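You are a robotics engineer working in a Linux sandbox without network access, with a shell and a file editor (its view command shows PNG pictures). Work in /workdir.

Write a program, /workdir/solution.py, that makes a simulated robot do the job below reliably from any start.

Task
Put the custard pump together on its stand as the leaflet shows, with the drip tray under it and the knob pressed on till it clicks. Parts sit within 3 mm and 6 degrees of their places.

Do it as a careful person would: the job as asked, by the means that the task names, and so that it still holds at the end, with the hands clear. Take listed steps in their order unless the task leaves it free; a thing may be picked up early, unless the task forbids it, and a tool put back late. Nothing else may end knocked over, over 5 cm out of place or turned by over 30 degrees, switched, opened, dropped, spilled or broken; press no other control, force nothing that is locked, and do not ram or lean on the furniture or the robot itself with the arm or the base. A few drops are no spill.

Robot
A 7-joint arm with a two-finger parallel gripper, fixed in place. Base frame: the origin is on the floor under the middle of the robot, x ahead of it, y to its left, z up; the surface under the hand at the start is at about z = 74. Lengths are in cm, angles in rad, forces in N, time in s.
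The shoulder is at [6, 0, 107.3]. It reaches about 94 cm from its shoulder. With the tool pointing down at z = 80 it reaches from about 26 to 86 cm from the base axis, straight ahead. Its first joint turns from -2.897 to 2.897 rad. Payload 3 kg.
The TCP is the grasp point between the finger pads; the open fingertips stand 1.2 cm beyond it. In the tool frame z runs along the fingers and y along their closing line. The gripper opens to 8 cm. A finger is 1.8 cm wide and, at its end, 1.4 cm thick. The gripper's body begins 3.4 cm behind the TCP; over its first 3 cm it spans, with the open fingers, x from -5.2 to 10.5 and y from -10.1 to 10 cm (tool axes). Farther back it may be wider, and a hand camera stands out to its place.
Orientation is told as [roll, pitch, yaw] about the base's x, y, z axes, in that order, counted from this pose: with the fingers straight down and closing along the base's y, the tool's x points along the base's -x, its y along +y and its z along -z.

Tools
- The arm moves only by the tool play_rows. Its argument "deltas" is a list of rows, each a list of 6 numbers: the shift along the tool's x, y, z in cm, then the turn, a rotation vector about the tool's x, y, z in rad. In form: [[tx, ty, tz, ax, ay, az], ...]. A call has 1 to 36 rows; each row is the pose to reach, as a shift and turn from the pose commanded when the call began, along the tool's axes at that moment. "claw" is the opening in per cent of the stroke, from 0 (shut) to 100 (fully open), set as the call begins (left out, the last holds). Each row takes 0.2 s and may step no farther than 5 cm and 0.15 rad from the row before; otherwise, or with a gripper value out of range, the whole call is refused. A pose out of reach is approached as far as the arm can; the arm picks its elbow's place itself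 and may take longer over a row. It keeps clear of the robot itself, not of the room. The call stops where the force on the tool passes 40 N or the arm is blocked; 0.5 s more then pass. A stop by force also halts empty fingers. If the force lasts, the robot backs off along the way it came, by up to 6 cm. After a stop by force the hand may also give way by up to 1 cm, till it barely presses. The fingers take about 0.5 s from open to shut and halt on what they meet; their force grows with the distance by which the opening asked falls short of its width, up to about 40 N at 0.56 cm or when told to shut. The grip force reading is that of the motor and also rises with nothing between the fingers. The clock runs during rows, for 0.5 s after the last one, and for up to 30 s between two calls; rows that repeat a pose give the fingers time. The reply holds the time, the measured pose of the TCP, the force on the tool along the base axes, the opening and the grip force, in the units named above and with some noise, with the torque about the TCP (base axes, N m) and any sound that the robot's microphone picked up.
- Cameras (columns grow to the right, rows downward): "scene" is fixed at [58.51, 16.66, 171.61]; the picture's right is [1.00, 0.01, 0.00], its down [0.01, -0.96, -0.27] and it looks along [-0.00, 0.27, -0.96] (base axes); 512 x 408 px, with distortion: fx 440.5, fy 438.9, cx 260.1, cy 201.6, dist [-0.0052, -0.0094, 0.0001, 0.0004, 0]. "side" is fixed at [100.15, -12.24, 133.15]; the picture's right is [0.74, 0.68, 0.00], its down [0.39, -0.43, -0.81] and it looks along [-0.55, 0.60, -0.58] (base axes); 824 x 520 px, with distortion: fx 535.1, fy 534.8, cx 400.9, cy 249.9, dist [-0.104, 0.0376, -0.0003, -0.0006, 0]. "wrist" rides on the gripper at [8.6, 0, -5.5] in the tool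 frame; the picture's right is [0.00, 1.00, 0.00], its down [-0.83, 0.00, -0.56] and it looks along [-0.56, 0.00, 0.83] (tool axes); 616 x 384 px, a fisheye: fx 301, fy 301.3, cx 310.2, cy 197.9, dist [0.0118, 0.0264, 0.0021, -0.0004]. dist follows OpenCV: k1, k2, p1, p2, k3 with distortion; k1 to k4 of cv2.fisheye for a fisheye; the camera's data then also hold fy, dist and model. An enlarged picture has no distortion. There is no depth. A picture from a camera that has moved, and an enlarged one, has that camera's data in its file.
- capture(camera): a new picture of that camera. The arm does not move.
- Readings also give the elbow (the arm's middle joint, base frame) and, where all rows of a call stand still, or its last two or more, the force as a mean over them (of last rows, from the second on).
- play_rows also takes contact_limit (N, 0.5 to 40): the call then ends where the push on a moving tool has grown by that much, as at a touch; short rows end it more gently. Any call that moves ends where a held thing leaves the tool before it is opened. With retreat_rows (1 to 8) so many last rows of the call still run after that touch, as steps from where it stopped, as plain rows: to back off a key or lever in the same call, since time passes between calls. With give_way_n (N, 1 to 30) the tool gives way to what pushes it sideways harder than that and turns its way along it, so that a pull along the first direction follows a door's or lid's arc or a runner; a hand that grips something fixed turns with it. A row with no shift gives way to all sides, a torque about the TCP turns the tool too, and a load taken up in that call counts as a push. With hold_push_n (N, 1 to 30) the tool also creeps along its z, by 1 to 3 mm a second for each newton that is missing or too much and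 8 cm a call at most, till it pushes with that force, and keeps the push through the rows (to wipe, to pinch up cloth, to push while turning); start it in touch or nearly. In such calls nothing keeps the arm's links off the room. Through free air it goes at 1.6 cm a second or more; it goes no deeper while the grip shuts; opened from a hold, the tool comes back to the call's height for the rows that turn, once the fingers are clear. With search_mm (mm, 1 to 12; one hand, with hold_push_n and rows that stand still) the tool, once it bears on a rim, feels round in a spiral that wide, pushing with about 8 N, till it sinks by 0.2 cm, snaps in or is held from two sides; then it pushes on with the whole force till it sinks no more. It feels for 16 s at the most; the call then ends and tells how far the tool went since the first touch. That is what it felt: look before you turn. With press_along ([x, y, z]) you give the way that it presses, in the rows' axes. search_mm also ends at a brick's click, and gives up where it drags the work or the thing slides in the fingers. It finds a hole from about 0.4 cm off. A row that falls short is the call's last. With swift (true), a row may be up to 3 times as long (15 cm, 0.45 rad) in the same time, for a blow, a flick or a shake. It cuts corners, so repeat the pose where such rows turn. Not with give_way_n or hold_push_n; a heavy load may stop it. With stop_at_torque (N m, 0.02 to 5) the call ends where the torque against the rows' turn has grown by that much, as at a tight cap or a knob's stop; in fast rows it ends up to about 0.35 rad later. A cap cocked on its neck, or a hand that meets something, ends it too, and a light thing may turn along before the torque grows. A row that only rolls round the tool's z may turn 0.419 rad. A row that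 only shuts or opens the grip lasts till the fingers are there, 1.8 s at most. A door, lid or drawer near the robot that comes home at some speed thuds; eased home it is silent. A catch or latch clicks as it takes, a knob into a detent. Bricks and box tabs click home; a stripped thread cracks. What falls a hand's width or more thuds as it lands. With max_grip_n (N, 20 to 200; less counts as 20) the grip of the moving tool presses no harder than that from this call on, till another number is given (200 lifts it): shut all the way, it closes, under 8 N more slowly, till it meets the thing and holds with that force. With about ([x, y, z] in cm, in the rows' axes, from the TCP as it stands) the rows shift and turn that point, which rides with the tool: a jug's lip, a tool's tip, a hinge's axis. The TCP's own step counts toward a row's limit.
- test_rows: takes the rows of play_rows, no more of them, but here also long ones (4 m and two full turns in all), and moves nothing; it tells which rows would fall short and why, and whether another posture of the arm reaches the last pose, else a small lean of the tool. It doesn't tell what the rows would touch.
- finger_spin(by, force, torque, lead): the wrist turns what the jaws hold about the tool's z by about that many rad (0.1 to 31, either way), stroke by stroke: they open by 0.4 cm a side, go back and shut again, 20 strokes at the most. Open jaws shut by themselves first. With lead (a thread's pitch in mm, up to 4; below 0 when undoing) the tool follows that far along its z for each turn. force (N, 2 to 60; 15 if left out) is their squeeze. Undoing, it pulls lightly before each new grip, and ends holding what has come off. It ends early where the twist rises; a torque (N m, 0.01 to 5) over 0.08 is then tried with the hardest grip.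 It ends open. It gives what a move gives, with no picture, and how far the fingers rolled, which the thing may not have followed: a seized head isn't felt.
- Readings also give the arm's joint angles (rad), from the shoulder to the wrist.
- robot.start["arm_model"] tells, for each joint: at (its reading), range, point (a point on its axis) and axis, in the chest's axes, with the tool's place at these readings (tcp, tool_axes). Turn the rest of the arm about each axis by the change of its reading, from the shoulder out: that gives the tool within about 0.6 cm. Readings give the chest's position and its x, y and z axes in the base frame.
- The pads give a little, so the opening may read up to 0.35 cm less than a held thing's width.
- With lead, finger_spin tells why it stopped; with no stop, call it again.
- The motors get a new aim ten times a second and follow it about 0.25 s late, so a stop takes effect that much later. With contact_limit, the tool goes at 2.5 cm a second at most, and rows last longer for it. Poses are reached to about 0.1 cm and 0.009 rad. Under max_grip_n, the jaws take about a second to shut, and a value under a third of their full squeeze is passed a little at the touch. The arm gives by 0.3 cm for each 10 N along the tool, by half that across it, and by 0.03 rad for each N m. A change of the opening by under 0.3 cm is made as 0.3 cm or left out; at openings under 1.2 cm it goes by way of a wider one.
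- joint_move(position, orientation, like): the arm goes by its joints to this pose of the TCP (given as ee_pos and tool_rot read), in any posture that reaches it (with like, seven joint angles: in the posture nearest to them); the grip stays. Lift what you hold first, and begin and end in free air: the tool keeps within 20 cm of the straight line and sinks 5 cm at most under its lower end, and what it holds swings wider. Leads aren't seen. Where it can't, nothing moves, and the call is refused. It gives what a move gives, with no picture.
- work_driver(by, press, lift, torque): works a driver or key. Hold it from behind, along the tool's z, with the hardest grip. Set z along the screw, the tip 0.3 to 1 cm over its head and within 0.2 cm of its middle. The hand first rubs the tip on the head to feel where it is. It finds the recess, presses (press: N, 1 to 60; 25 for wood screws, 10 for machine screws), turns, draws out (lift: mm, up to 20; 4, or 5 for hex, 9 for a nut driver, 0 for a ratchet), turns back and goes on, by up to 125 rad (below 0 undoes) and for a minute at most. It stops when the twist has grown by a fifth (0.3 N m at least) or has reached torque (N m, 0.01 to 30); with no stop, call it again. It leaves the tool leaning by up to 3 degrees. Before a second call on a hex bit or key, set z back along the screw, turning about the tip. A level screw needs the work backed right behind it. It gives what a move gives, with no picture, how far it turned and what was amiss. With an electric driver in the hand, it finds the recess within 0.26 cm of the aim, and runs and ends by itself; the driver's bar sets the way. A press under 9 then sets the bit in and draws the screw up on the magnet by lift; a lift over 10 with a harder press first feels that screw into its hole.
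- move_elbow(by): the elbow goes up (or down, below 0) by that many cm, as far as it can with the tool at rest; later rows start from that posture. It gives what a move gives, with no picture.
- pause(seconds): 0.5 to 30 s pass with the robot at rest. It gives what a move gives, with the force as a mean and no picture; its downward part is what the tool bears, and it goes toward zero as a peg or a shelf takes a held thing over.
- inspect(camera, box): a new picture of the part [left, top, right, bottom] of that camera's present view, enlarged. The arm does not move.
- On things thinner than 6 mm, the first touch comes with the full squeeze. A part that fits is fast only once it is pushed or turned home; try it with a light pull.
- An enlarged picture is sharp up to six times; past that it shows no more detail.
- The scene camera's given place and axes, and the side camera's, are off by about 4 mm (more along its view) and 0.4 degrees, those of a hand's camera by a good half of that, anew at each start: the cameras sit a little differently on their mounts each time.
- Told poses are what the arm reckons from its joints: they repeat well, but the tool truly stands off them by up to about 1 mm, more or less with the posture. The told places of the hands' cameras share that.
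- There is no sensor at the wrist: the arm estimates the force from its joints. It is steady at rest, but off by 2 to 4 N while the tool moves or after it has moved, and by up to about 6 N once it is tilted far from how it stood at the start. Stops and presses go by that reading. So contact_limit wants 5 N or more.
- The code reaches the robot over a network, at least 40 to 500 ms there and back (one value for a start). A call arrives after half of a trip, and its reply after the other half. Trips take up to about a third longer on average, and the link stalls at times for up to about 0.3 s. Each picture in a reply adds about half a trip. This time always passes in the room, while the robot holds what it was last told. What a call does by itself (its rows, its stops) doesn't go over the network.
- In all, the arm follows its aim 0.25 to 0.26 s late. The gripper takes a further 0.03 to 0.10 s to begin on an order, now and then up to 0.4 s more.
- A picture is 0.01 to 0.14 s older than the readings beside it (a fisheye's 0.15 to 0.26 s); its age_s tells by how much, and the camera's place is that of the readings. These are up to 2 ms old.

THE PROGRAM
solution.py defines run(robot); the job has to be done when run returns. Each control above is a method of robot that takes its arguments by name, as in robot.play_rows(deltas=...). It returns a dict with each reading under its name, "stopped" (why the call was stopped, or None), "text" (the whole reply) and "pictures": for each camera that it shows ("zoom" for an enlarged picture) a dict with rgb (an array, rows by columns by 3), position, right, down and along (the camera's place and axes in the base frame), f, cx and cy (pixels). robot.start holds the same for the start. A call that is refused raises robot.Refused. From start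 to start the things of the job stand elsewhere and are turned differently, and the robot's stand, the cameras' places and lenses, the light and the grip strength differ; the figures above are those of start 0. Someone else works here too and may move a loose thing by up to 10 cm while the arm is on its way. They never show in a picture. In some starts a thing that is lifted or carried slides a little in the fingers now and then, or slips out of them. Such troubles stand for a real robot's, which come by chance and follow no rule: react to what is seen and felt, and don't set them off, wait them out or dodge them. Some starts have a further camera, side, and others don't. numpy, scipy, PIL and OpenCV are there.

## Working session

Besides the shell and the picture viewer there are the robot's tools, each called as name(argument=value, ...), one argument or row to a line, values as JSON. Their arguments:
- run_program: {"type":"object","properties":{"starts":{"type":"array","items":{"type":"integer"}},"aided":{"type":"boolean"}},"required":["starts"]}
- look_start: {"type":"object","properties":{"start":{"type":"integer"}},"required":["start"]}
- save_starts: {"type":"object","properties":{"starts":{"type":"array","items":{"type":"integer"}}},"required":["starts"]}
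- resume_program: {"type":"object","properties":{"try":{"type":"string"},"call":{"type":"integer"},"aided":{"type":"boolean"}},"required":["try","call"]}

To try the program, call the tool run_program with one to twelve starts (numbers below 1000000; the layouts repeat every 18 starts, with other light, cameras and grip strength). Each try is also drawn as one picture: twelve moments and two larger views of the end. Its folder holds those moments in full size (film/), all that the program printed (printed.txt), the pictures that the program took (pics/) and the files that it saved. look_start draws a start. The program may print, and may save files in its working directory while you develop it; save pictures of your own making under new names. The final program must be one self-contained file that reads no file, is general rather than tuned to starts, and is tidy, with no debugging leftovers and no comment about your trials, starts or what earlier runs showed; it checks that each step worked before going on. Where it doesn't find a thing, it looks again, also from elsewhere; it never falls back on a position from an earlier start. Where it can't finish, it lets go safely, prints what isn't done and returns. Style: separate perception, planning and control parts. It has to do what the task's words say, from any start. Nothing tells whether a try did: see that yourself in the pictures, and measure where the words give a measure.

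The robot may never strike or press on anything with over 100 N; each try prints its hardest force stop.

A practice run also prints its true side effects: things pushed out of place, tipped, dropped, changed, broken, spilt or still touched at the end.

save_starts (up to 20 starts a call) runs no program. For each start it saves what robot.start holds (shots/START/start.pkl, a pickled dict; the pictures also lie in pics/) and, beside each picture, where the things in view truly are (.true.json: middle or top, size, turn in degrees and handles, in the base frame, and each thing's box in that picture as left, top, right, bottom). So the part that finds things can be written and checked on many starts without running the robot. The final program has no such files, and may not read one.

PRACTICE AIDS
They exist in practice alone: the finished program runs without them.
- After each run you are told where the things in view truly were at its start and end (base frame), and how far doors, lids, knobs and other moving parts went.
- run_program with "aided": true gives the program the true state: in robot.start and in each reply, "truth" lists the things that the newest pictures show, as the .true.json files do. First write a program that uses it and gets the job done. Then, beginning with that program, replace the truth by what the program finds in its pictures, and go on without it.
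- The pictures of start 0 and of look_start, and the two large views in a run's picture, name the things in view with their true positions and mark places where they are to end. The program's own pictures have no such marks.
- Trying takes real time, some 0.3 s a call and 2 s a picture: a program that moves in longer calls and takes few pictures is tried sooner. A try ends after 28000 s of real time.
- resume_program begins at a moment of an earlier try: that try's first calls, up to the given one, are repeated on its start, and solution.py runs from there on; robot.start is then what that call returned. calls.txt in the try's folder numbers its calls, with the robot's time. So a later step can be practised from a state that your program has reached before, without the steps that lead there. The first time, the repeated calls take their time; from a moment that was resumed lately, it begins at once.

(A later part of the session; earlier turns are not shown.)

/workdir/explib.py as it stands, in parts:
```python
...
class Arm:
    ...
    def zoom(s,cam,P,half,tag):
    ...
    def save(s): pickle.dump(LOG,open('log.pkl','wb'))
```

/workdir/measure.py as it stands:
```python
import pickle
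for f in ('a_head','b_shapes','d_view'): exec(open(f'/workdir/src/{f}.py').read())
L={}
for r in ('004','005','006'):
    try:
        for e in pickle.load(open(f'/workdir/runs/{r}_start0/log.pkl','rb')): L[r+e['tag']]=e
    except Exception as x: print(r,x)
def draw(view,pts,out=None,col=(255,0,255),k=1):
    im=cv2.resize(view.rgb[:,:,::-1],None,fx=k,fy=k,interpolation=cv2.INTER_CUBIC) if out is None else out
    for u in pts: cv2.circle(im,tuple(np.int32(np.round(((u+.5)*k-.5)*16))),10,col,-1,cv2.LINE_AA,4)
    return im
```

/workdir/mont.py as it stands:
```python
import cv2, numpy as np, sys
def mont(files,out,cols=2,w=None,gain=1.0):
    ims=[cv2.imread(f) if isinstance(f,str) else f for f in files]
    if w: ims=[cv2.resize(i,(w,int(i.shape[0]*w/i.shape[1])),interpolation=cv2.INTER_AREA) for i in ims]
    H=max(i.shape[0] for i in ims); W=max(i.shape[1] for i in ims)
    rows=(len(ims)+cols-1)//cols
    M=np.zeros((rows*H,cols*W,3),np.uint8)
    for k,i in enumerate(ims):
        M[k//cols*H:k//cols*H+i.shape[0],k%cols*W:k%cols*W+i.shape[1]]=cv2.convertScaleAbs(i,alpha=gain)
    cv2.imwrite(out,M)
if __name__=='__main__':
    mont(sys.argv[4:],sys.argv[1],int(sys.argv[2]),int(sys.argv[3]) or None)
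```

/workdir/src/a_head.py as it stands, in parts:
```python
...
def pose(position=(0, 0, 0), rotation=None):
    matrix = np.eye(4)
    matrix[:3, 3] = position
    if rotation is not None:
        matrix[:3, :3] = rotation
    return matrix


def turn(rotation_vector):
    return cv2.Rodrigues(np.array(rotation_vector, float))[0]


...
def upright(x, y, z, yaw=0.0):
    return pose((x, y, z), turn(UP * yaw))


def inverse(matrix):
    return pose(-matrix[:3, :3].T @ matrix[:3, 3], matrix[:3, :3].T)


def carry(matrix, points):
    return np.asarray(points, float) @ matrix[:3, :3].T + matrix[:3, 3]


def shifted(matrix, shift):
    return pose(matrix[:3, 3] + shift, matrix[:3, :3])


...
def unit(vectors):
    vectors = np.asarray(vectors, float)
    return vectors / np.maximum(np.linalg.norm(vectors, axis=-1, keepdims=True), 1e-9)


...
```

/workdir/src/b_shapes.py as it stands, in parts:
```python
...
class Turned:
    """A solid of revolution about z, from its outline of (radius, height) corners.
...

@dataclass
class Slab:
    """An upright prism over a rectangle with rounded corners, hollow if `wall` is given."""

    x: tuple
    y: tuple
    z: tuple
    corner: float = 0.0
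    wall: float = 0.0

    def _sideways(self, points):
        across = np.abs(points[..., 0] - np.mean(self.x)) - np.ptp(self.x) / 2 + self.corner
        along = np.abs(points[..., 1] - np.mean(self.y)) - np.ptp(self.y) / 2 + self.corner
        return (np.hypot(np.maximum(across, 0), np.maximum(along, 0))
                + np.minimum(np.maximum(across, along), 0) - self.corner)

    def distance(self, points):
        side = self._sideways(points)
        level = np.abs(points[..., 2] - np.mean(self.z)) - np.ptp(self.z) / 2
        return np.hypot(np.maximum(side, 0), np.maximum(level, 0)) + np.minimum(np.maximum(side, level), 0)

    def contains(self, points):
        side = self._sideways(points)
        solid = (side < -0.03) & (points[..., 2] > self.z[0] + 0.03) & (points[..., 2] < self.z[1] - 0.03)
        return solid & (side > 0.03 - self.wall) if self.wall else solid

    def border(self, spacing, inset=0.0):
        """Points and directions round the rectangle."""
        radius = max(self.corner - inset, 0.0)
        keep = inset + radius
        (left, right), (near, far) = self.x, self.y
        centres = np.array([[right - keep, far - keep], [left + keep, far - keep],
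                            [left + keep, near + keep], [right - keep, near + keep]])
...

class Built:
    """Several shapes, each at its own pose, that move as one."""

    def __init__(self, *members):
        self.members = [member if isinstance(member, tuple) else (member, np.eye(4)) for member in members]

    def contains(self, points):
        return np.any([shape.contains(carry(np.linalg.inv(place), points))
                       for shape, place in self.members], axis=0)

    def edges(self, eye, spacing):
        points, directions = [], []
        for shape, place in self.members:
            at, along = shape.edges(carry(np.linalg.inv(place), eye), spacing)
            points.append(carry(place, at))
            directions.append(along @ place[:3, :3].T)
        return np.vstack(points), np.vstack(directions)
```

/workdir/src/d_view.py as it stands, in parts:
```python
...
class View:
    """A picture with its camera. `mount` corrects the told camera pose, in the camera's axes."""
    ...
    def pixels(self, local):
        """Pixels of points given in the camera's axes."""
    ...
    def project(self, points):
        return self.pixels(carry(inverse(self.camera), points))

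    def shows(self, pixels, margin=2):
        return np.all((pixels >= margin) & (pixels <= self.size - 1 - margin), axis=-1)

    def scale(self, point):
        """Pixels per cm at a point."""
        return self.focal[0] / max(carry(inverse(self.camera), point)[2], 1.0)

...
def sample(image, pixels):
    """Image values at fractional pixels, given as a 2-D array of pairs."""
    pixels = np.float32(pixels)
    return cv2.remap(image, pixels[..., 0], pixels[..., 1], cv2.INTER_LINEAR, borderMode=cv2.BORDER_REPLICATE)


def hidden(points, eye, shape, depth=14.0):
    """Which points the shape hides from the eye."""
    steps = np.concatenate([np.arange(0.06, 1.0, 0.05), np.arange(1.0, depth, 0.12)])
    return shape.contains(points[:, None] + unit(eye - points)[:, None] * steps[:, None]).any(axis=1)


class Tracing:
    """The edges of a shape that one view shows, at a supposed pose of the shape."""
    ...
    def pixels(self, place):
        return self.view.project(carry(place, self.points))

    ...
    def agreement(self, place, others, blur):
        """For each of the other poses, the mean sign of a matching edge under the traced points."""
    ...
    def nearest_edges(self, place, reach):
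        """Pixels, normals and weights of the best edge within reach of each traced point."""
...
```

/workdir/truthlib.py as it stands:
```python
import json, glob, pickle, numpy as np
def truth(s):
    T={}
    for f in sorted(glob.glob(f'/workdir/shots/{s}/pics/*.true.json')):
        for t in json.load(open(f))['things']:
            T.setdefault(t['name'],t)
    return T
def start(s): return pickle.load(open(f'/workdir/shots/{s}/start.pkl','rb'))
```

View /workdir/pics/a.png

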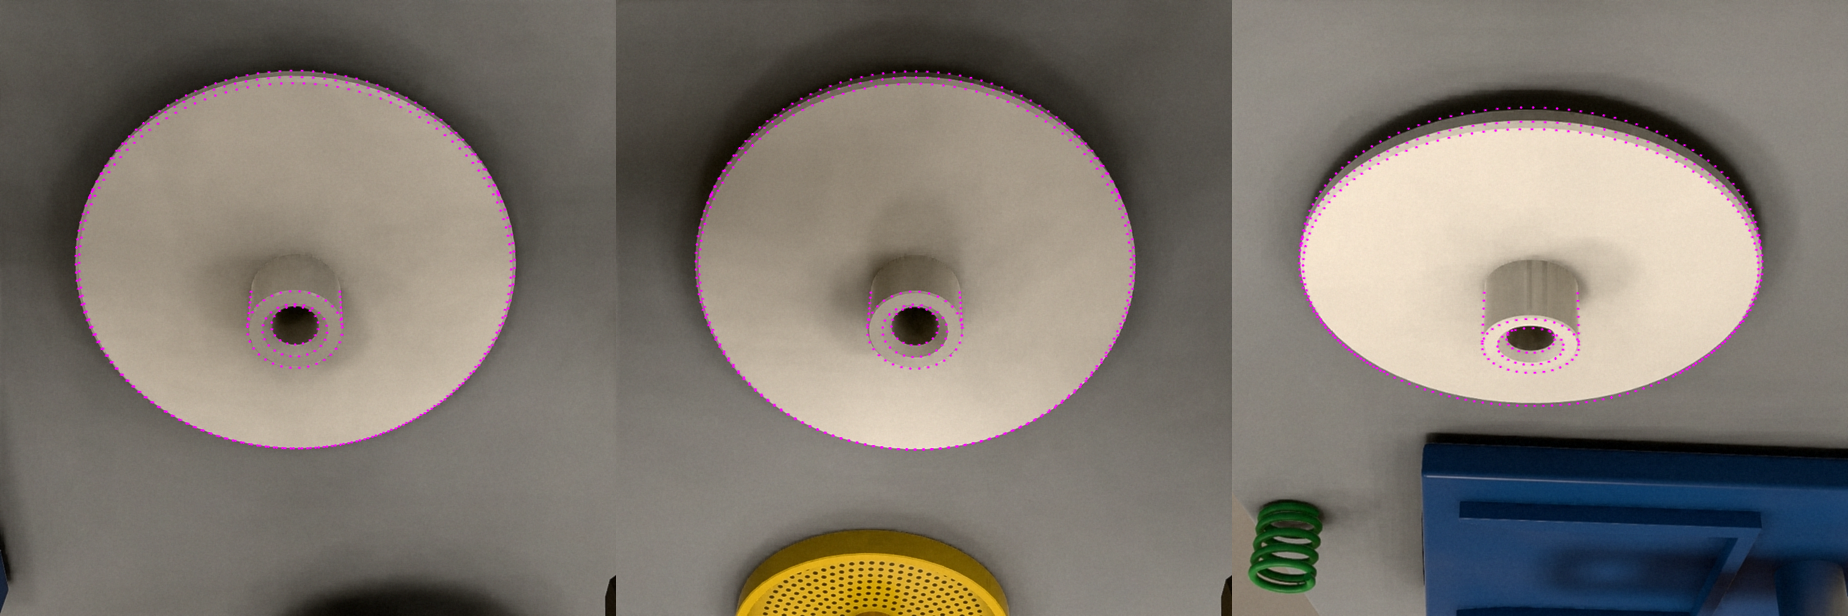

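```bash
cd /workdir; cat >> measure.py <<'E'
import json
def pic(run,tag):
    if run+tag in L: return L[run+tag]['pic']
    import glob
    z=cv2.imread(f'/workdir/runs/{run}_start0/z_{tag}.png')
    for f in sorted(glob.glob(f'/workdir/runs/{run}_start0/pics/*zoom.png')):
        i=cv2.imread(f)
        if i.shape==z.shape and np.abs(i.astype(int)-z).mean()<.5:
            d=json.load(open(f[:-3]+'json')); d['rgb']=z[:,:,::-1].copy(); return d
def M6(x): return pose(x[:3],turn(x[3:6]))
def bundle(pics,outline,smooth,P0,mount,free_mount=False,sig_o=.1,fixed=(),per_view=0.03,span=.6,sig_p=(1,1,.003,1e-4,1e-4,1e-4),screens=None,own=False,reaches=(4,3,2.5,2,2,2)):
    O0=np.array(outline,float); O=O0.copy(); n=len(pics); m=mount.copy(); sp=np.array(sig_p)
    Ps=[]
    for k,p in enumerate(pics):
        P=P0[k] if own else P0
        v=View(p,M6(m)); t=Tracing(v,Turned(O,smooth),P,screens and screens[k]); g=np.linspace(-span,span,31)
        C=np.array([shifted(P,[x,y,0]) for x in g for y in g]); Ps.append(C[t.agreement(P,C,max(1.5,span/15*v.scale(P[:3,3])*.7)).argmax()])
    x=np.r_[m,np.zeros(6),np.zeros(6*n),O.ravel()]
    def poses(x): return [ (P0[k] if own else P0)@M6(x[6:12])@M6(x[12+6*k:18+6*k]) for k in range(n)]
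    so=np.full(O.shape,sig_o); so[O0==0]=1e-4
    for i,j in fixed: so[i,j]=1e-4
    for it,reach in enumerate(reaches):
        D=[]
        for k,p in enumerate(pics):
            v=View(p,M6(x[:6])); O=x[12+6*n:].reshape(-1,2); P=Ps[k] if it==0 else poses(x)[k]
            t=Tracing(v,Turned(np.round(O,4),smooth),P,screens and screens[k],count=500); e,nn,w=t.nearest_edges(P,reach)
            rz=np.c_[np.hypot(*t.points[:,:2].T),t.points[:,2]]; A=O; B=np.roll(O,-1,0)
            f=np.clip(((rz[:,None]-A)*(B-A)).sum(2)/((B-A)**2).sum(1),0,1); s=np.linalg.norm(A+f[...,None]*(B-A)-rz[:,None],axis=2).argmin(1)
            D.append((v,s,f[np.arange(len(s)),s],np.arctan2(t.points[:,1],t.points[:,0]),e,nn,w))
        def res(x,full=False):
            O=x[12+6*n:].reshape(-1,2); r=[]; px=[]
            for (v,s,f,a,e,nn,w),P in zip(D,poses(x)):
                rz=O[s]+f[:,None]*(np.roll(O,-1,0)[s]-O[s]); X=carry(P,np.c_[rz[:,0]*np.cos(a),rz[:,0]*np.sin(a),rz[:,1]])
                u=v.pixels(carry(inverse(v.told@M6(x[:6])),X)); d=((u-e)*nn).sum(1); px.append(u)
                r.append(np.sign(d)*np.sqrt(np.log1p((d/.7)**2))*w*.5)
            if full: return px,r
            pv=np.tile(np.array([1,1,1,.02,.02,.02])*per_view,n) if not own else np.tile(sp,n)
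            return np.r_[np.concatenate(r),(x[:6]-mount)/(np.array([.3,.3,.3,.005,.005,.005]) if free_mount else 1e-5),x[6:12]/(sp if not own else 1e-4),x[12:12+6*n]/pv,((O-O0)/so).ravel()]
        x=least_squares(res,x,x_scale='jac',max_nfev=25).x
    px,r=res(x,True)
    print('mount',np.round(x[:6],4),'pose',np.round(poses(x)[0][:3,3],3),np.round(x[9:12],4)); print('perview',np.round(x[12:12+6*n].reshape(-1,6)[:,:(6 if own else 3)],3).tolist()); print('outline',np.round(x[12+6*n:].reshape(-1,2),3).tolist(),'rms',np.sqrt(np.mean(np.concatenate(r)**2)).round(3))
    return x,[draw(d[0],u[::2]) for d,u in zip(D,px)]
E
python3 - <<'E'
exec(open('/workdir/measure.py').read())
import mont
lid=[(0.55,0.5),(5.4,0.6),(5.4,0.9),(5.3,1.0),(1.1,1.0),(1.1,2.6),(0.75,2.6),(0.55,2.4)]
x,ims=bundle([pic('004','lid%d'%k) for k in range(9)],lid,(0,4),upright(38,44.7,74),np.zeros(6),True,fixed=[(5,1),(6,1)],sig_p=(1,1,1,1e-4,1e-4,1e-4))
np.save('mount0.npy',x[:6])
mont.mont(ims[:2]+ims[6:7],'pics/a.png',3,None)
E
```

```text
005 [Errno 2] No such file or directory: '/workdir/runs/005_start0/log.pkl'
mount [ 0.1948  0.1015  0.157  -0.0061 -0.0002 -0.0006] pose [38.027 44.655 74.013] [ 0. -0. -0.]
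perview [[-0.004, 0.002, 0.011], [0.01, 0.002, 0.002], [0.009, 0.013, -0.015], [-0.007, 0.028, 0.007], [-0.015, -0.01, -0.005], [0.007, -0.008, 0.013], [0.028, -0.023, -0.012], [-0.028, -0.004, -0.019], [-0.001, 0.0, 0.019]]
outline [[0.55, 0.5], [5.408, 0.577], [5.415, 0.891], [5.319, 1.014], [1.123, 1.001], [1.07, 2.6], [0.757, 2.6], [0.551, 2.401]] rms 0.228
```

```bash
cd /workdir; python3 - <<'E'
exec(open('/workdir/measure.py').read())
import mont
m=np.load('mount0.npy'); A=[]
def go(name,tags,o,sm,P,**k):
    print('---',name); x,ims=bundle([pic(*t.split(':')) for t in tags],o,sm,upright(*P),m,**k); A.append(ims[0])
go('sieve',['004:sieve0','004:sieve1'],[(.55,0),(4.85,0),(4.85,1.0),(4.45,1.0),(4.45,.3),(.9,.3),(.9,2.1),(.65,2.1),(.55,2.0)],(0,),(29.8,57,74))
go('hopper',['004:hopper0','004:hopper1','004:hopper2'],[(1.8,0),(2.2,0),(2.2,2),(5.3,4.6),(5.3,7.2),(5.05,7.2),(5.05,4.8),(1.3,2.2),(1.3,1.6),(1.8,1.6)],(0,9),(49,58.6,74),reaches=(8,6,4,3,2,2))
go('nozzle',['005:nozzle_pre'],[(0,0),(.5,0),(.8,.9),(.8,2.6),(1.2,2.6),(1.2,4.6),(1.0,4.8),(.5,4.8),(.5,4.0),(0,4.0)],(2,8),(60.6,48.2,74),reaches=(8,6,4,3,2,2),fixed=[(6,1),(7,1)])
go('barrel',['005:barrel_pre'],[(1.25,0),(1.7,0),(1.7,5.15),(1.65,5.2),(1.45,5.2),(1.25,5.0)],(0,),(76.7,24.2,74),reaches=(8,6,4,3,2,2),fixed=[(3,1),(4,1)])
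go('knob',['005:knob_pre','006:knob_pre'],[(0,0),(1.2,0),(1.2,1),(1.65,1),(1.9,1.25),(1.9,2.2),(1.4,2.7),(0,2.7)],(6,),(68.8,26.8,74),reaches=(8,6,4,3,2,2))
go('ring',['005:ring_pre'],[(1.3,0),(1.9,0),(1.9,.7),(1.8,.8),(1.4,.8),(1.3,.7)],(),(60.5,12.2,74),reaches=(8,6,4,3,2,2),fixed=[(3,1),(4,1)])
go('plunger',['005:plunger_pre'],[(0,0),(1.2,0),(1.2,2.1),(.5,2.2),(.5,11.05),(.35,11.2),(0,11.2)],(1,),(74.7,34.2,74.5),reaches=(8,6,4,3,2,2),fixed=[(5,1),(6,1)])
go('spring',['005:spring_pre'],[(.8,0.15),(1.12,0.15),(1.12,2.4),(.8,2.4)],(0,),(40.9,28,74),reaches=(8,6,4,3,2,2))
mont.mont(A,'pics/a.png',4,480)
E
```

```text
005 [Errno 2] No such file or directory: '/workdir/runs/005_start0/log.pkl'
--- sieve
mount [ 0.1948  0.1015  0.157  -0.0061 -0.0002 -0.0006] pose [29.843 56.956 74.019] [ 0. -0. -0.]
perview [[0.0, -0.002, 0.019], [-0.0, 0.002, -0.017]]
outline [[0.55, 0.0], [4.862, 0.0], [4.869, 0.948], [4.522, 0.958], [4.515, 0.286], [0.916, 0.31], [0.908, 2.054], [0.683, 2.139], [0.553, 1.942]] rms 0.161
--- hopper
mount [ 0.1948  0.1015  0.157  -0.0061 -0.0002 -0.0006] pose [48.97  58.58  73.984] [ 0. -0.  0.]
perview [[-0.01, -0.026, -0.015], [0.032, 0.008, -0.005], [-0.021, 0.019, -0.002]]
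outline [[1.8, -0.0], [2.2, -0.0], [2.2, 2.0], [5.287, 4.593], [5.306, 7.242], [5.047, 7.142], [5.045, 4.866], [1.291, 1.76], [1.291, 1.75], [1.8, 1.6]] rms 0.138
--- nozzle
mount [ 0.1948  0.1015  0.157  -0.0061 -0.0002 -0.0006] pose [60.615 48.241 74.002] [-0. -0.  0.]
perview [[0.0, 0.0, 0.002]]
outline [[-0.0, 0.0], [0.457, 0.0], [0.827, 0.845], [0.798, 2.6], [1.2, 2.581], [1.204, 4.641], [1.054, 4.8], [0.497, 4.8], [0.5, 4.0], [0.0, 4.0]] rms 0.138
--- barrel
mount [ 0.1948  0.1015  0.157  -0.0061 -0.0002 -0.0006] pose [76.702 24.256 73.979] [-0. -0.  0.]
perview [[0.0, 0.0, -0.021]]
outline [[1.25, 0.0], [1.709, 0.0], [1.713, 5.156], [1.67, 5.2], [1.387, 5.2], [1.277, 5.05]] rms 0.178
--- knob
mount [ 0.1948  0.1015  0.157  -0.0061 -0.0002 -0.0006] pose [68.816 26.858 73.978] [ 0. -0. -0.]
perview [[-0.006, 0.002, -0.022], [0.006, -0.002, 0.021]]
outline [[0.0, 0.0], [1.236, 0.0], [1.2, 1.0], [1.65, 1.0], [1.901, 1.253], [1.911, 2.176], [1.4, 2.7], [0.0, 2.7]] rms 0.168
--- ring
mount [ 0.1948  0.1015  0.157  -0.0061 -0.0002 -0.0006] pose [60.458 12.186 73.994] [-0. -0.  0.]
perview [[-0.0, -0.0, -0.006]]
outline [[1.355, 0.0], [1.876, 0.0], [1.908, 0.798], [1.907, 0.8], [1.333, 0.8], [1.25, 0.74]] rms 0.192
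--- plunger
mount [ 0.1948  0.1015  0.157  -0.0061 -0.0002 -0.0006] pose [74.712 34.127 74.508] [ 0.  0. -0.]
perview [[0.0, -0.0, 0.008]]
outline [[0.0, 0.0], [0.993, 0.0], [1.21, 2.004], [0.502, 2.162], [0.5, 11.056], [0.344, 11.2], [-0.0, 11.2]] rms 0.14
--- spring
mount [ 0.1948  0.1015  0.157  -0.0061 -0.0002 -0.0006] pose [40.858 27.921 73.999] [-0. -0.  0.]
perview [[-0.0, -0.0, -0.001]]
outline [[0.8, 0.15], [1.127, 0.196], [1.117, 2.328], [0.83, 2.419]] rms 0.265
```

View /workdir/pics/a.png

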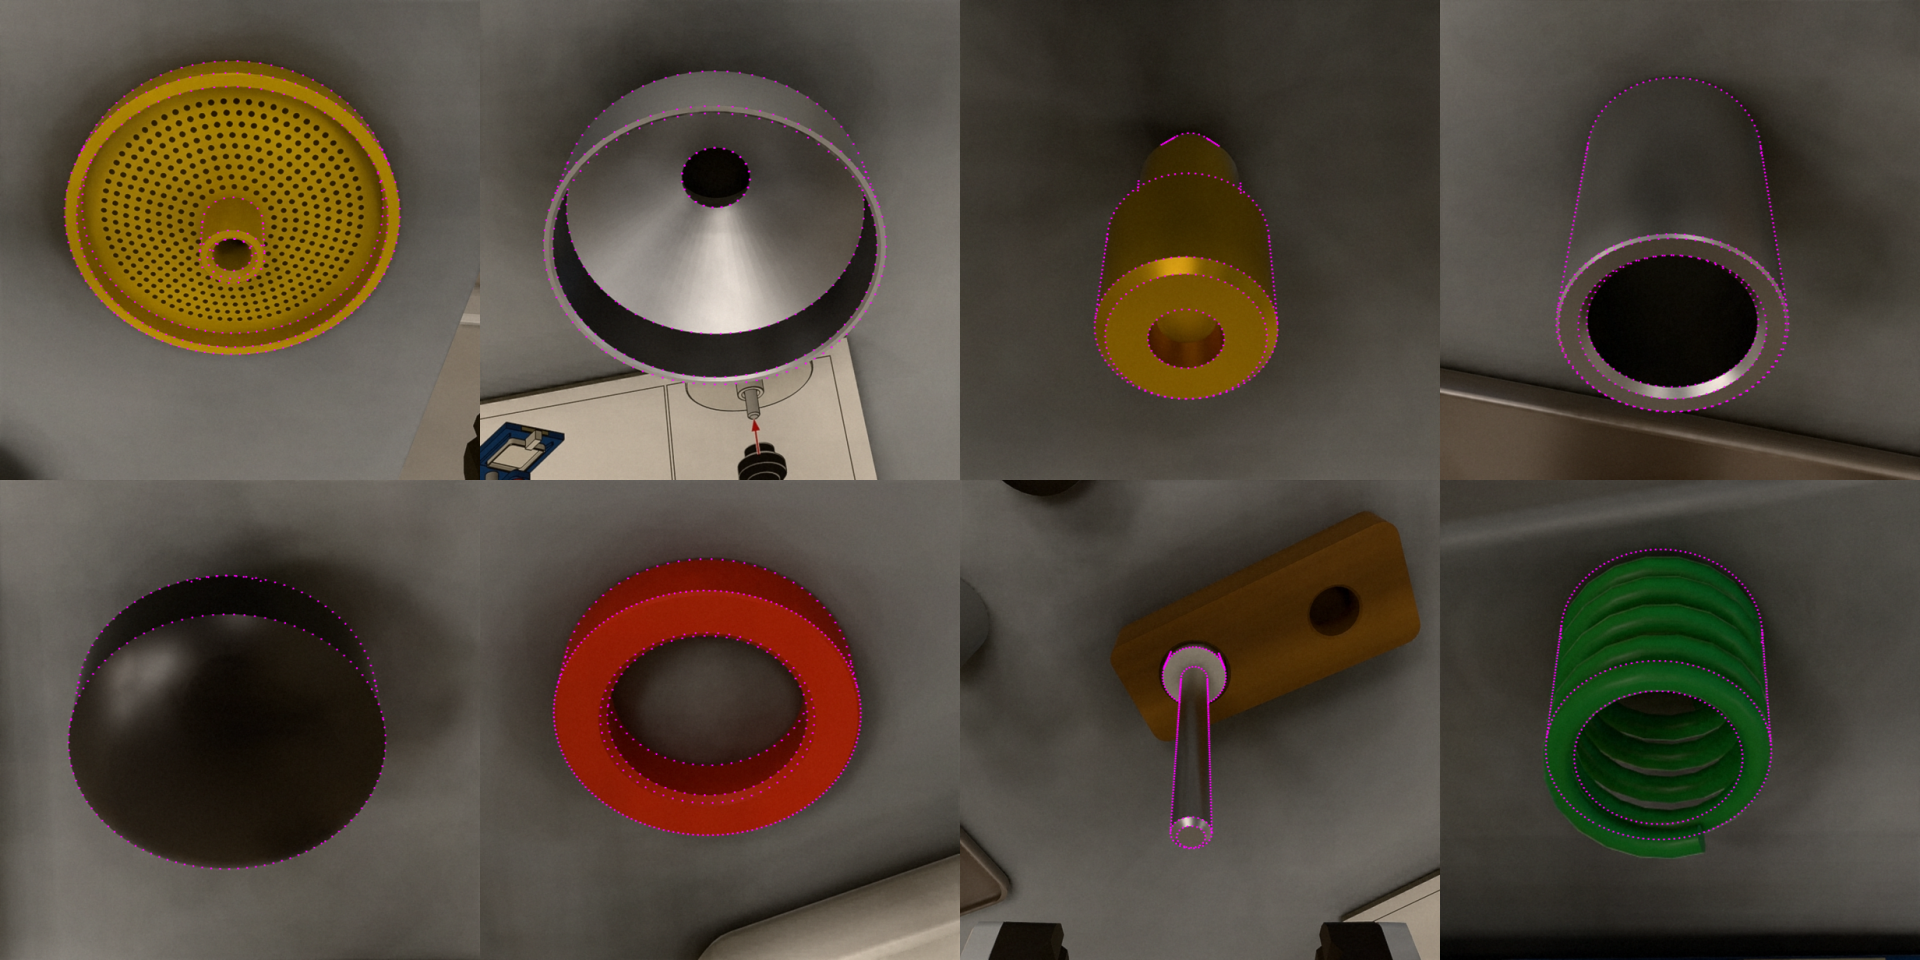

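```bash
cd /workdir; cat >> measure.py <<'E'
def rect(v,P,z,xr,yr,k=40,gain=1.):
    X,Y=np.meshgrid(np.arange(xr[0],xr[1],1/k),np.arange(yr[1],yr[0],-1/k))
    im=cv2.convertScaleAbs(sample(v.rgb,v.project(carry(P,np.dstack([X,Y,X*0+z]))))[:,:,::-1],alpha=gain)
    for x in range(int(np.ceil(xr[0])),int(xr[1])+1):
        for y in range(int(np.ceil(yr[0])),int(yr[1])+1):
            cv2.circle(im,(int((x-xr[0])*k),int((yr[1]-y)*k)),2 if x%5==0 and y%5==0 else 1,(0,0,255) if x==0 or y==0 else (0,255,255),-1)
    return im
E
python3 - <<'E'
exec(open('/workdir/measure.py').read())
import mont
m=M6(np.load('mount0.npy')); P=upright(51.3,35.2,74,np.radians(-54))
v=View(pic('006','stand3'),m); v0=View(pic('006','stand0'),m)
A=[rect(v,P,1.2,(-7.5,7.5),(-9,9),35,1.8),rect(v,P,1.8,(-7.5,7.5),(-9,9),35,1.8),rect(v,P,7.6,(-7.5,7.5),(-9,9),35,1.8)]
Q=upright(66.1,18,74,np.radians(47)); t=View(pic('004','tray1'),m)
A+=[rect(t,Q,1.2,(-7.5,7.5),(-7,7),35),rect(t,Q,1.8,(-7.5,7.5),(-7,7),35), cv2.resize(View(pic('006','tray_pre')).rgb[:,:,::-1],(525,525))]
mont.mont(A,'pics/a.png',3,None)
E
```

```text
005 [Errno 2] No such file or directory: '/workdir/runs/005_start0/log.pkl'
```

View /workdir/pics/a.png

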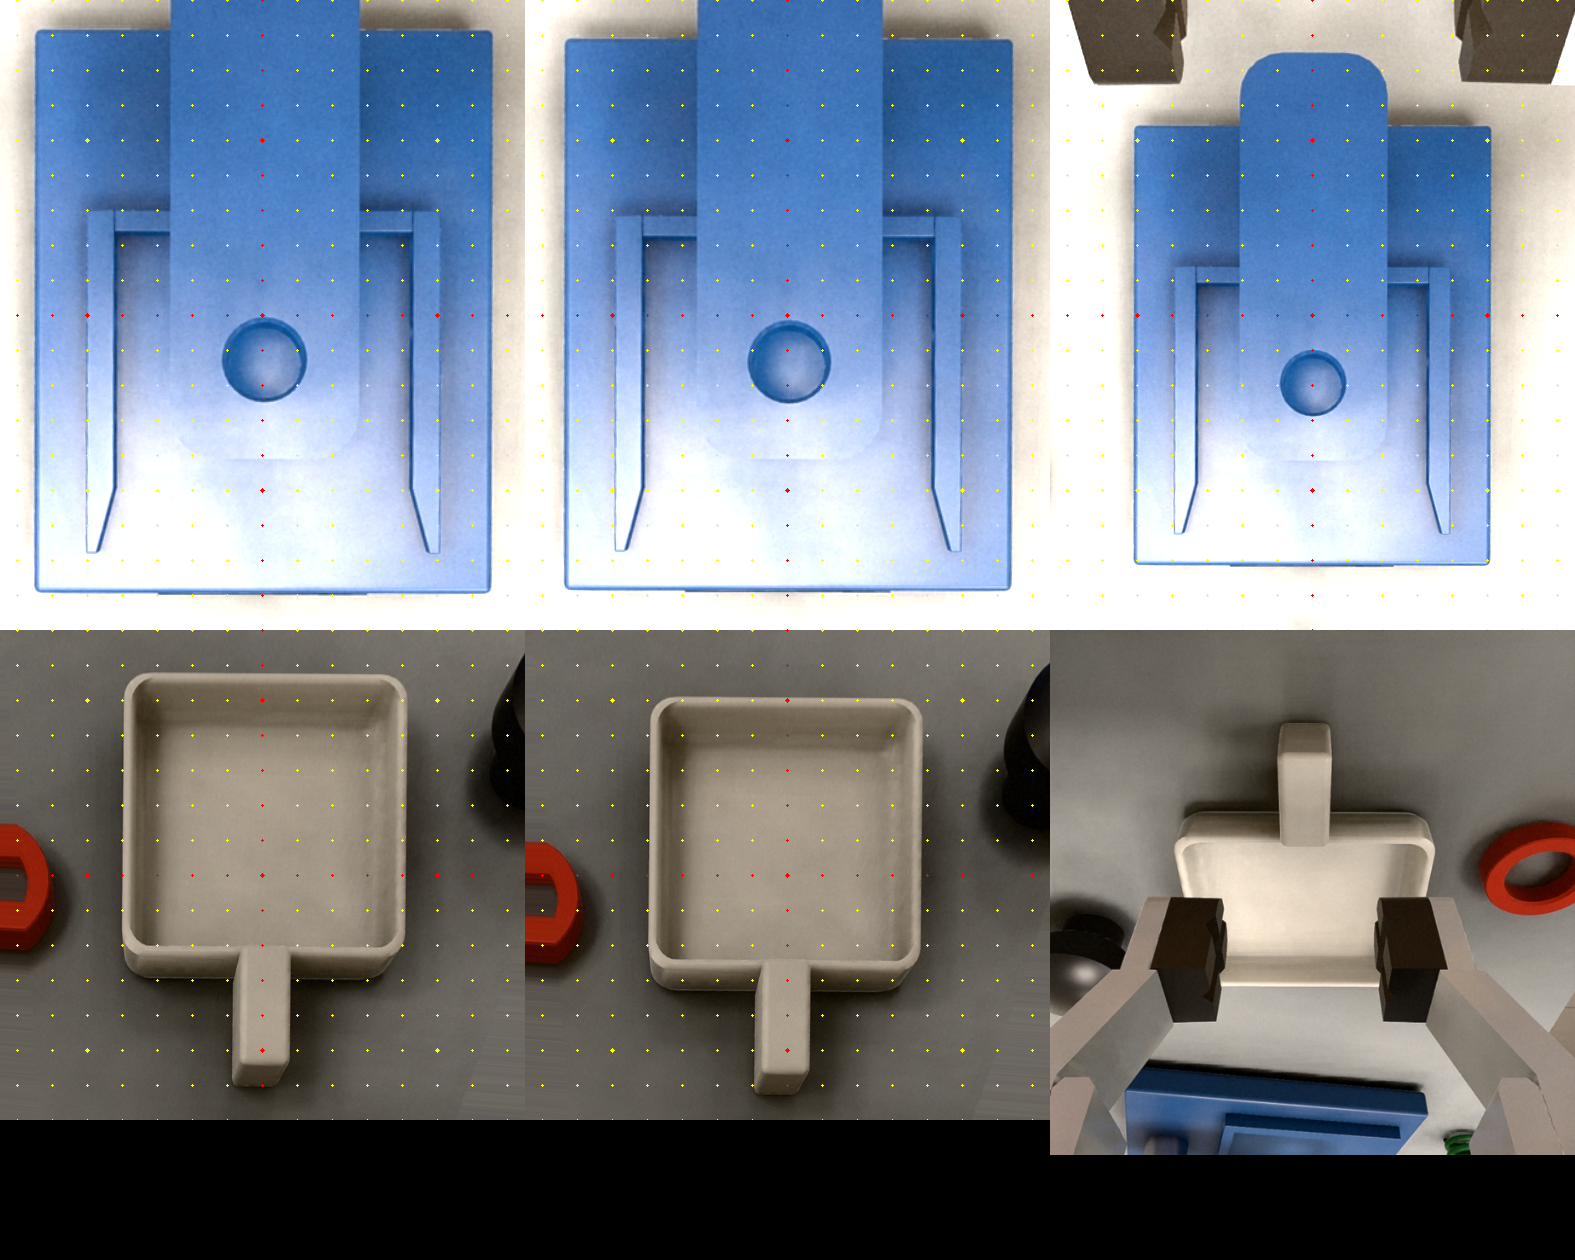

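```bash
cd /workdir; python3 - <<'E'
s=open('src/b_shapes.py').read()
s=s.replace('''class Built:''','''@dataclass
class Coil:
    """A wire wound about z, ending above the x axis."""

    middle: float
    wire: float
    height: float
    turns: float

    @property
    def radius(self):
        return self.middle + self.wire

    def contains(self, points):
        pitch = (self.height - 2 * self.wire) / self.turns
        phase = np.arctan2(points[..., 1], points[..., 0]) / (2 * np.pi)
        below = np.round((self.height - self.wire - points[..., 2]) / pitch + phase) - phase
        rise = points[..., 2] - (self.height - self.wire - below * pitch)
        out = np.hypot(points[..., 0], points[..., 1]) - self.middle
        return (below >= 0) & (below <= self.turns) & (np.hypot(out, rise) < self.wire - 0.025)

    def edges(self, eye, spacing):
        pitch = (self.height - 2 * self.wire) / self.turns
        below = np.arange(0, self.turns, spacing / (2 * np.pi * self.middle))
        cosine, sine = np.cos(-2 * np.pi * below), np.sin(-2 * np.pi * below)
        core = np.c_[self.middle * cosine, self.middle * sine, self.height - self.wire - below * pitch]
        along = unit(np.c_[-sine, cosine, np.full(len(below), pitch / (2 * np.pi * self.middle))])
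        aside = self.wire * unit(np.cross(along, eye - core))
        return np.vstack([core + aside, core - aside]), np.vstack([along, along])


class Built:''')
open('src/b_shapes.py','w').write(s)
E
cat >> measure.py <<'E'
def tune(pics,mk,par,steps,m,blur=1.0,rounds=4):
    V=[View(p,m) for p in pics]; par=dict(par)
    def sc(par,bl):
        sh,P=mk(**par); s=0
        for v in V:
            eye=carry(inverse(P),v.eye); pts,d=sh.edges(eye,.15); t=Tracing.__new__(Tracing); t.view=v
            ok=v.shows(v.project(carry(P,pts)),4); ok[ok]=~hidden(pts[ok],eye,sh); t.points,t.directions=pts[ok],d[ok]; s+=t.agreement(P,P[None],bl)[0]
        return s/len(V)
    for r in range(rounds):
        f=.5**r
        for k,st in steps.items():
            c=par[k]+st*f*np.arange(-3,4); par[k]=float(c[np.argmax([sc({**par,k:x},blur*(1+f)) for x in c])])
    print({k:round(x,3) for k,x in par.items()},sc(par,blur)); sh,P=mk(**par)
    return [draw(v,Tracing(v,sh,P).pixels(P)) for v in V]
E
python3 - <<'E'
exec(open('/workdir/measure.py').read())
import mont
m=M6(np.load('mount0.npy'))
def stand(x,y,a,bh,aw,ay0,ay1,az0,ac,hy,hr,hr2,ri,ro,rh,rb,rb2):
    hole=Turned([(hr,az0),(1.3,az0),(1.3,7.6),(hr2,7.6),(hr,7.6-(hr2-hr))],smooth=(1,2,0))
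    class Arm(Slab):
        def contains(s,p): return Slab.contains(s,p)&(np.hypot(p[...,0],p[...,1]-hy)>1.1)
    return Built(Slab((-6.5,6.5),(-8,8),(0,bh),.15),Arm((-aw,aw),(ay0,ay1),(az0,7.6),ac),(hole,pose((0,hy,0))),Slab((ri,ro),(-4.9,rb2),(bh,rh)),Slab((-ro,-ri),(-4.9,rb2),(bh,rh)),Slab((-ri,ri),(rb,rb2),(bh,rh))),upright(x,y,74,a)
A=tune([pic('006',t) for t in ('stand0','stand1','stand2','stand3','hole0')],stand,dict(x=51.33,y=35.2,a=np.radians(-54),bh=1.2,aw=2.1,ay0=-4.1,ay1=7.5,az0=6.4,ac=1.2,hy=-2,hr=.83,hr2=.93,ri=4.17,ro=4.95,rh=1.8,rb=2.2,rb2=2.8),dict(x=.04,y=.04,a=.004,bh=.05,aw=.04,ay0=.05,ay1=.05,az0=.1,ac=.1,hy=.03,hr=.02,hr2=.02,ri=.04,ro=.04,rh=.06,rb=.05,rb2=.05),m,rounds=3)[:1]
def tray(x,y,a,w,h,c,wall,hw,h0,hy):
    return Built(Slab((-w,w),(-w,w),(0,h),c,wall),Slab((-hw,hw),(-7.2,hy),(h0,1.8),.15)),upright(x,y,74,a)
A+=tune([pic('004',t) for t in ('tray0','tray1','tray2')],tray,dict(x=66.1-1.6*np.sin(.82),y=18+1.6*np.cos(.82),a=.82,w=4,h=1.2,c=.8,wall=.3,hw=.7,h0=.4,hy=-3.7),dict(x=.04,y=.04,a=.005,w=.03,h=.05,c=.1,wall=.03,hw=.03,h0=.08,hy=.05),m,rounds=3)[:1]
def coil(x,y,a,mid,wire,h,turns,z): return Coil(mid,wire,h,turns),upright(x,y,z,a)
A+=tune([pic('005','spring_pre')],coil,dict(x=40.86,y=27.95,a=.8,mid=.96,wire=.16,h=2.6,turns=4.5,z=74),dict(a=.15,turns=.17,x=.03,y=.03,mid=.02,wire=.015,z=.03),m,blur=1.5,rounds=5)
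mont.mont(A,'pics/a.png',3,None)
for e in L.values():
    for t in e['truth'] or []:
        if 'leaflet' in t['name']: lt=t
print(lt)
E
```

```text
005 [Errno 2] No such file or directory: '/workdir/runs/005_start0/log.pkl'
{'x': 51.33, 'y': 35.21, 'a': -0.943, 'bh': 1.4, 'aw': 2.11, 'ay0': -4.175, 'ay1': 7.438, 'az0': 6.4, 'ac': 1.1, 'hy': -1.955, 'hr': 0.85, 'hr2': 0.95, 'ri': 4.18, 'ro': 4.9, 'rh': 2.04, 'rb': 2.2, 'rb2': 2.75} 0.37355268
{'x': 64.94, 'y': 19.102, 'a': 0.809, 'w': 4.015, 'h': 1.363, 'c': 0.725, 'wall': 0.27, 'hw': 0.685, 'h0': 0.16, 'hy': -3.888} 0.48059592
{'x': 40.886, 'y': 27.939, 'a': 0.444, 'mid': 0.98, 'wire': 0.16, 'h': 2.6, 'turns': 4.872, 'z': 74.051} 0.23600994
{'name': 'custard pump leaflet', 'centre': [74.1, 66.9, 87.3], 'size': [42.0, 19.3, 26.5], 'yaw': -31.0, 'tilt': 0, 'foot_top_z': [74.0, 100.5]}
```

View /workdir/pics/a.png

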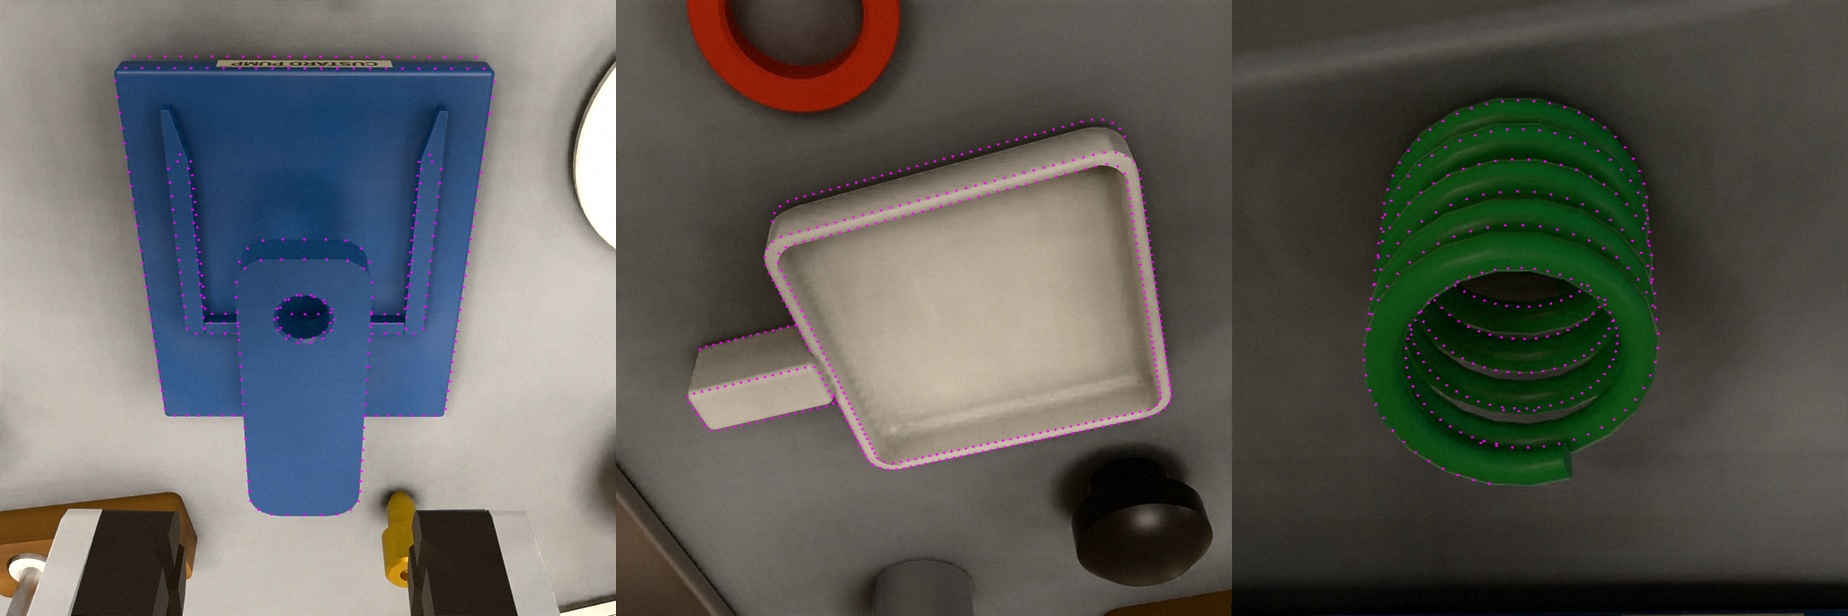

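```bash
cd /workdir; python3 - <<'E'
exec(open('/workdir/measure.py').read())
import mont
m=M6(np.load('mount0.npy'))
def stand(x,y,a,b0,bh,aw,ay0,ay1,ac,hy,hr,hr2,ri,ro,rh,rb,rb2,az0=6.4):
    hole=Turned([(hr,az0),(1.3,az0),(1.3,7.6),(hr2,7.6),(hr,7.6-(hr2-hr))],smooth=(1,2,0))
    class Arm(Slab):
        def contains(s,p): return Slab.contains(s,p)&(np.hypot(p[...,0],p[...,1]-hy)>1.1)
    return Built(Slab((-6.5,6.5),(-8,8),(b0,bh),.15),Arm((-aw,aw),(ay0,ay1),(az0,7.6),ac),(hole,pose((0,hy,0))),Slab((ri,ro),(-4.9,rb2),(bh,rh)),Slab((-ro,-ri),(-4.9,rb2),(bh,rh)),Slab((-ri,ri),(rb,rb2),(bh,rh))),upright(x,y,74,a)
A=tune([pic('006',t) for t in ('stand0','stand1','stand2','stand3','hole0')],stand,dict(x=51.35,y=35.23,a=-.943,b0=.3,bh=1.4,aw=2.1,ay0=-4.2,ay1=7.4,ac=1.1,hy=-2,hr=.85,hr2=.95,ri=4.18,ro=4.9,rh=2,rb=2.17,rb2=2.75),dict(b0=.05,x=.02,y=.02,a=.002,bh=.03,aw=.02,ay0=.03,ay1=.03,ac=.05,hy=.02,hr=.01,hr2=.01,ri=.02,ro=.02,rh=.03,rb=.03,rb2=.03),m,rounds=2)[:1]
def tray(x,y,a,w,b0,h,c,wall,hw,h0,hy):
    return Built(Slab((-w,w),(-w,w),(b0,h),c,wall),Slab((-hw,hw),(-7.2,hy),(h0,1.8),.15)),upright(x,y,74,a)
A+=tune([pic('004',t) for t in ('tray0','tray1','tray2')],tray,dict(x=64.94,y=19.1,a=.809,w=4,b0=.25,h=1.36,c=.75,wall=.28,hw=.69,h0=.2,hy=-3.8),dict(b0=.05,x=.02,y=.02,a=.003,w=.02,h=.03,c=.05,wall=.02,hw=.02,h0=.05,hy=.05),m,rounds=2)[:1]
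def coil(x,y,a,mid,wire,h,turns,z): return Coil(mid,wire,h,turns),upright(x,y,z,a)
A+=tune([pic('005','spring_pre')],coil,dict(x=40.886,y=27.94,a=1.06,mid=.98,wire=.16,h=2.6,turns=5,z=74.0),dict(x=.02,y=.02,h=.02,z=.02,mid=.01,wire=.01),m,blur=1.5,rounds=4)
mont.mont(A,'pics/a.png',3,500)
from truthlib import *
# colours relative to the table, at true places
import collections
C=collections.defaultdict(list)
for s in range(18):
    d=start(s); T=truth(s); v=View(d['pictures']['scene']); c=np.array(T['custard pump stand']['centre'])
    X,Y=np.meshgrid(np.arange(-22,22,.5),np.arange(-22,22,.5)); px=sample(np.float32(v.rgb),v.project(np.dstack([X+c[0],Y+c[1],X*0+74]))).reshape(-1,3)
    print(s,np.median(px,0).round(),end=' | ')
E
```

```text
005 [Errno 2] No such file or directory: '/workdir/runs/005_start0/log.pkl'
{'x': 51.36, 'y': 35.23, 'a': -0.943, 'b0': 0.325, 'bh': 1.43, 'aw': 2.11, 'ay0': -4.215, 'ay1': 7.4, 'ac': 1.1, 'hy': -1.99, 'hr': 0.85, 'hr2': 0.95, 'ri': 4.21, 'ro': 4.89, 'rh': 2.045, 'rb': 2.155, 'rb2': 2.72} 0.37632376
{'x': 64.94, 'y': 19.09, 'a': 0.809, 'w': 4.0, 'b0': 0.275, 'h': 1.375, 'c': 0.725, 'wall': 0.26, 'hw': 0.67, 'h0': 0.175, 'hy': -3.95} 0.5071859
{'x': 40.916, 'y': 27.955, 'a': 1.06, 'mid': 0.986, 'wire': 0.159, 'h': 2.67, 'turns': 5, 'z': 73.978} 0.23683417
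0 [104.  99.  93.] | 1 [135. 131. 122.] | 2 [117. 111. 101.] | 3 [121. 121. 116.] | 4 [110. 107.  97.] | 5 [131. 126. 119.] | 6 [105. 104.  94.] | 7 [117. 119. 116.] | 8 [118. 115. 108.] | 9 [107. 113. 114.] | 10 [142. 143. 145.] | 11 [132. 121. 108.] | 12 [127. 121. 110.] | 13 [123. 118. 115.] | 14 [116. 120. 117.] | 15 [113. 109. 105.] | 16 [153. 154. 155.] | 17 [112. 110. 108.] | 
```

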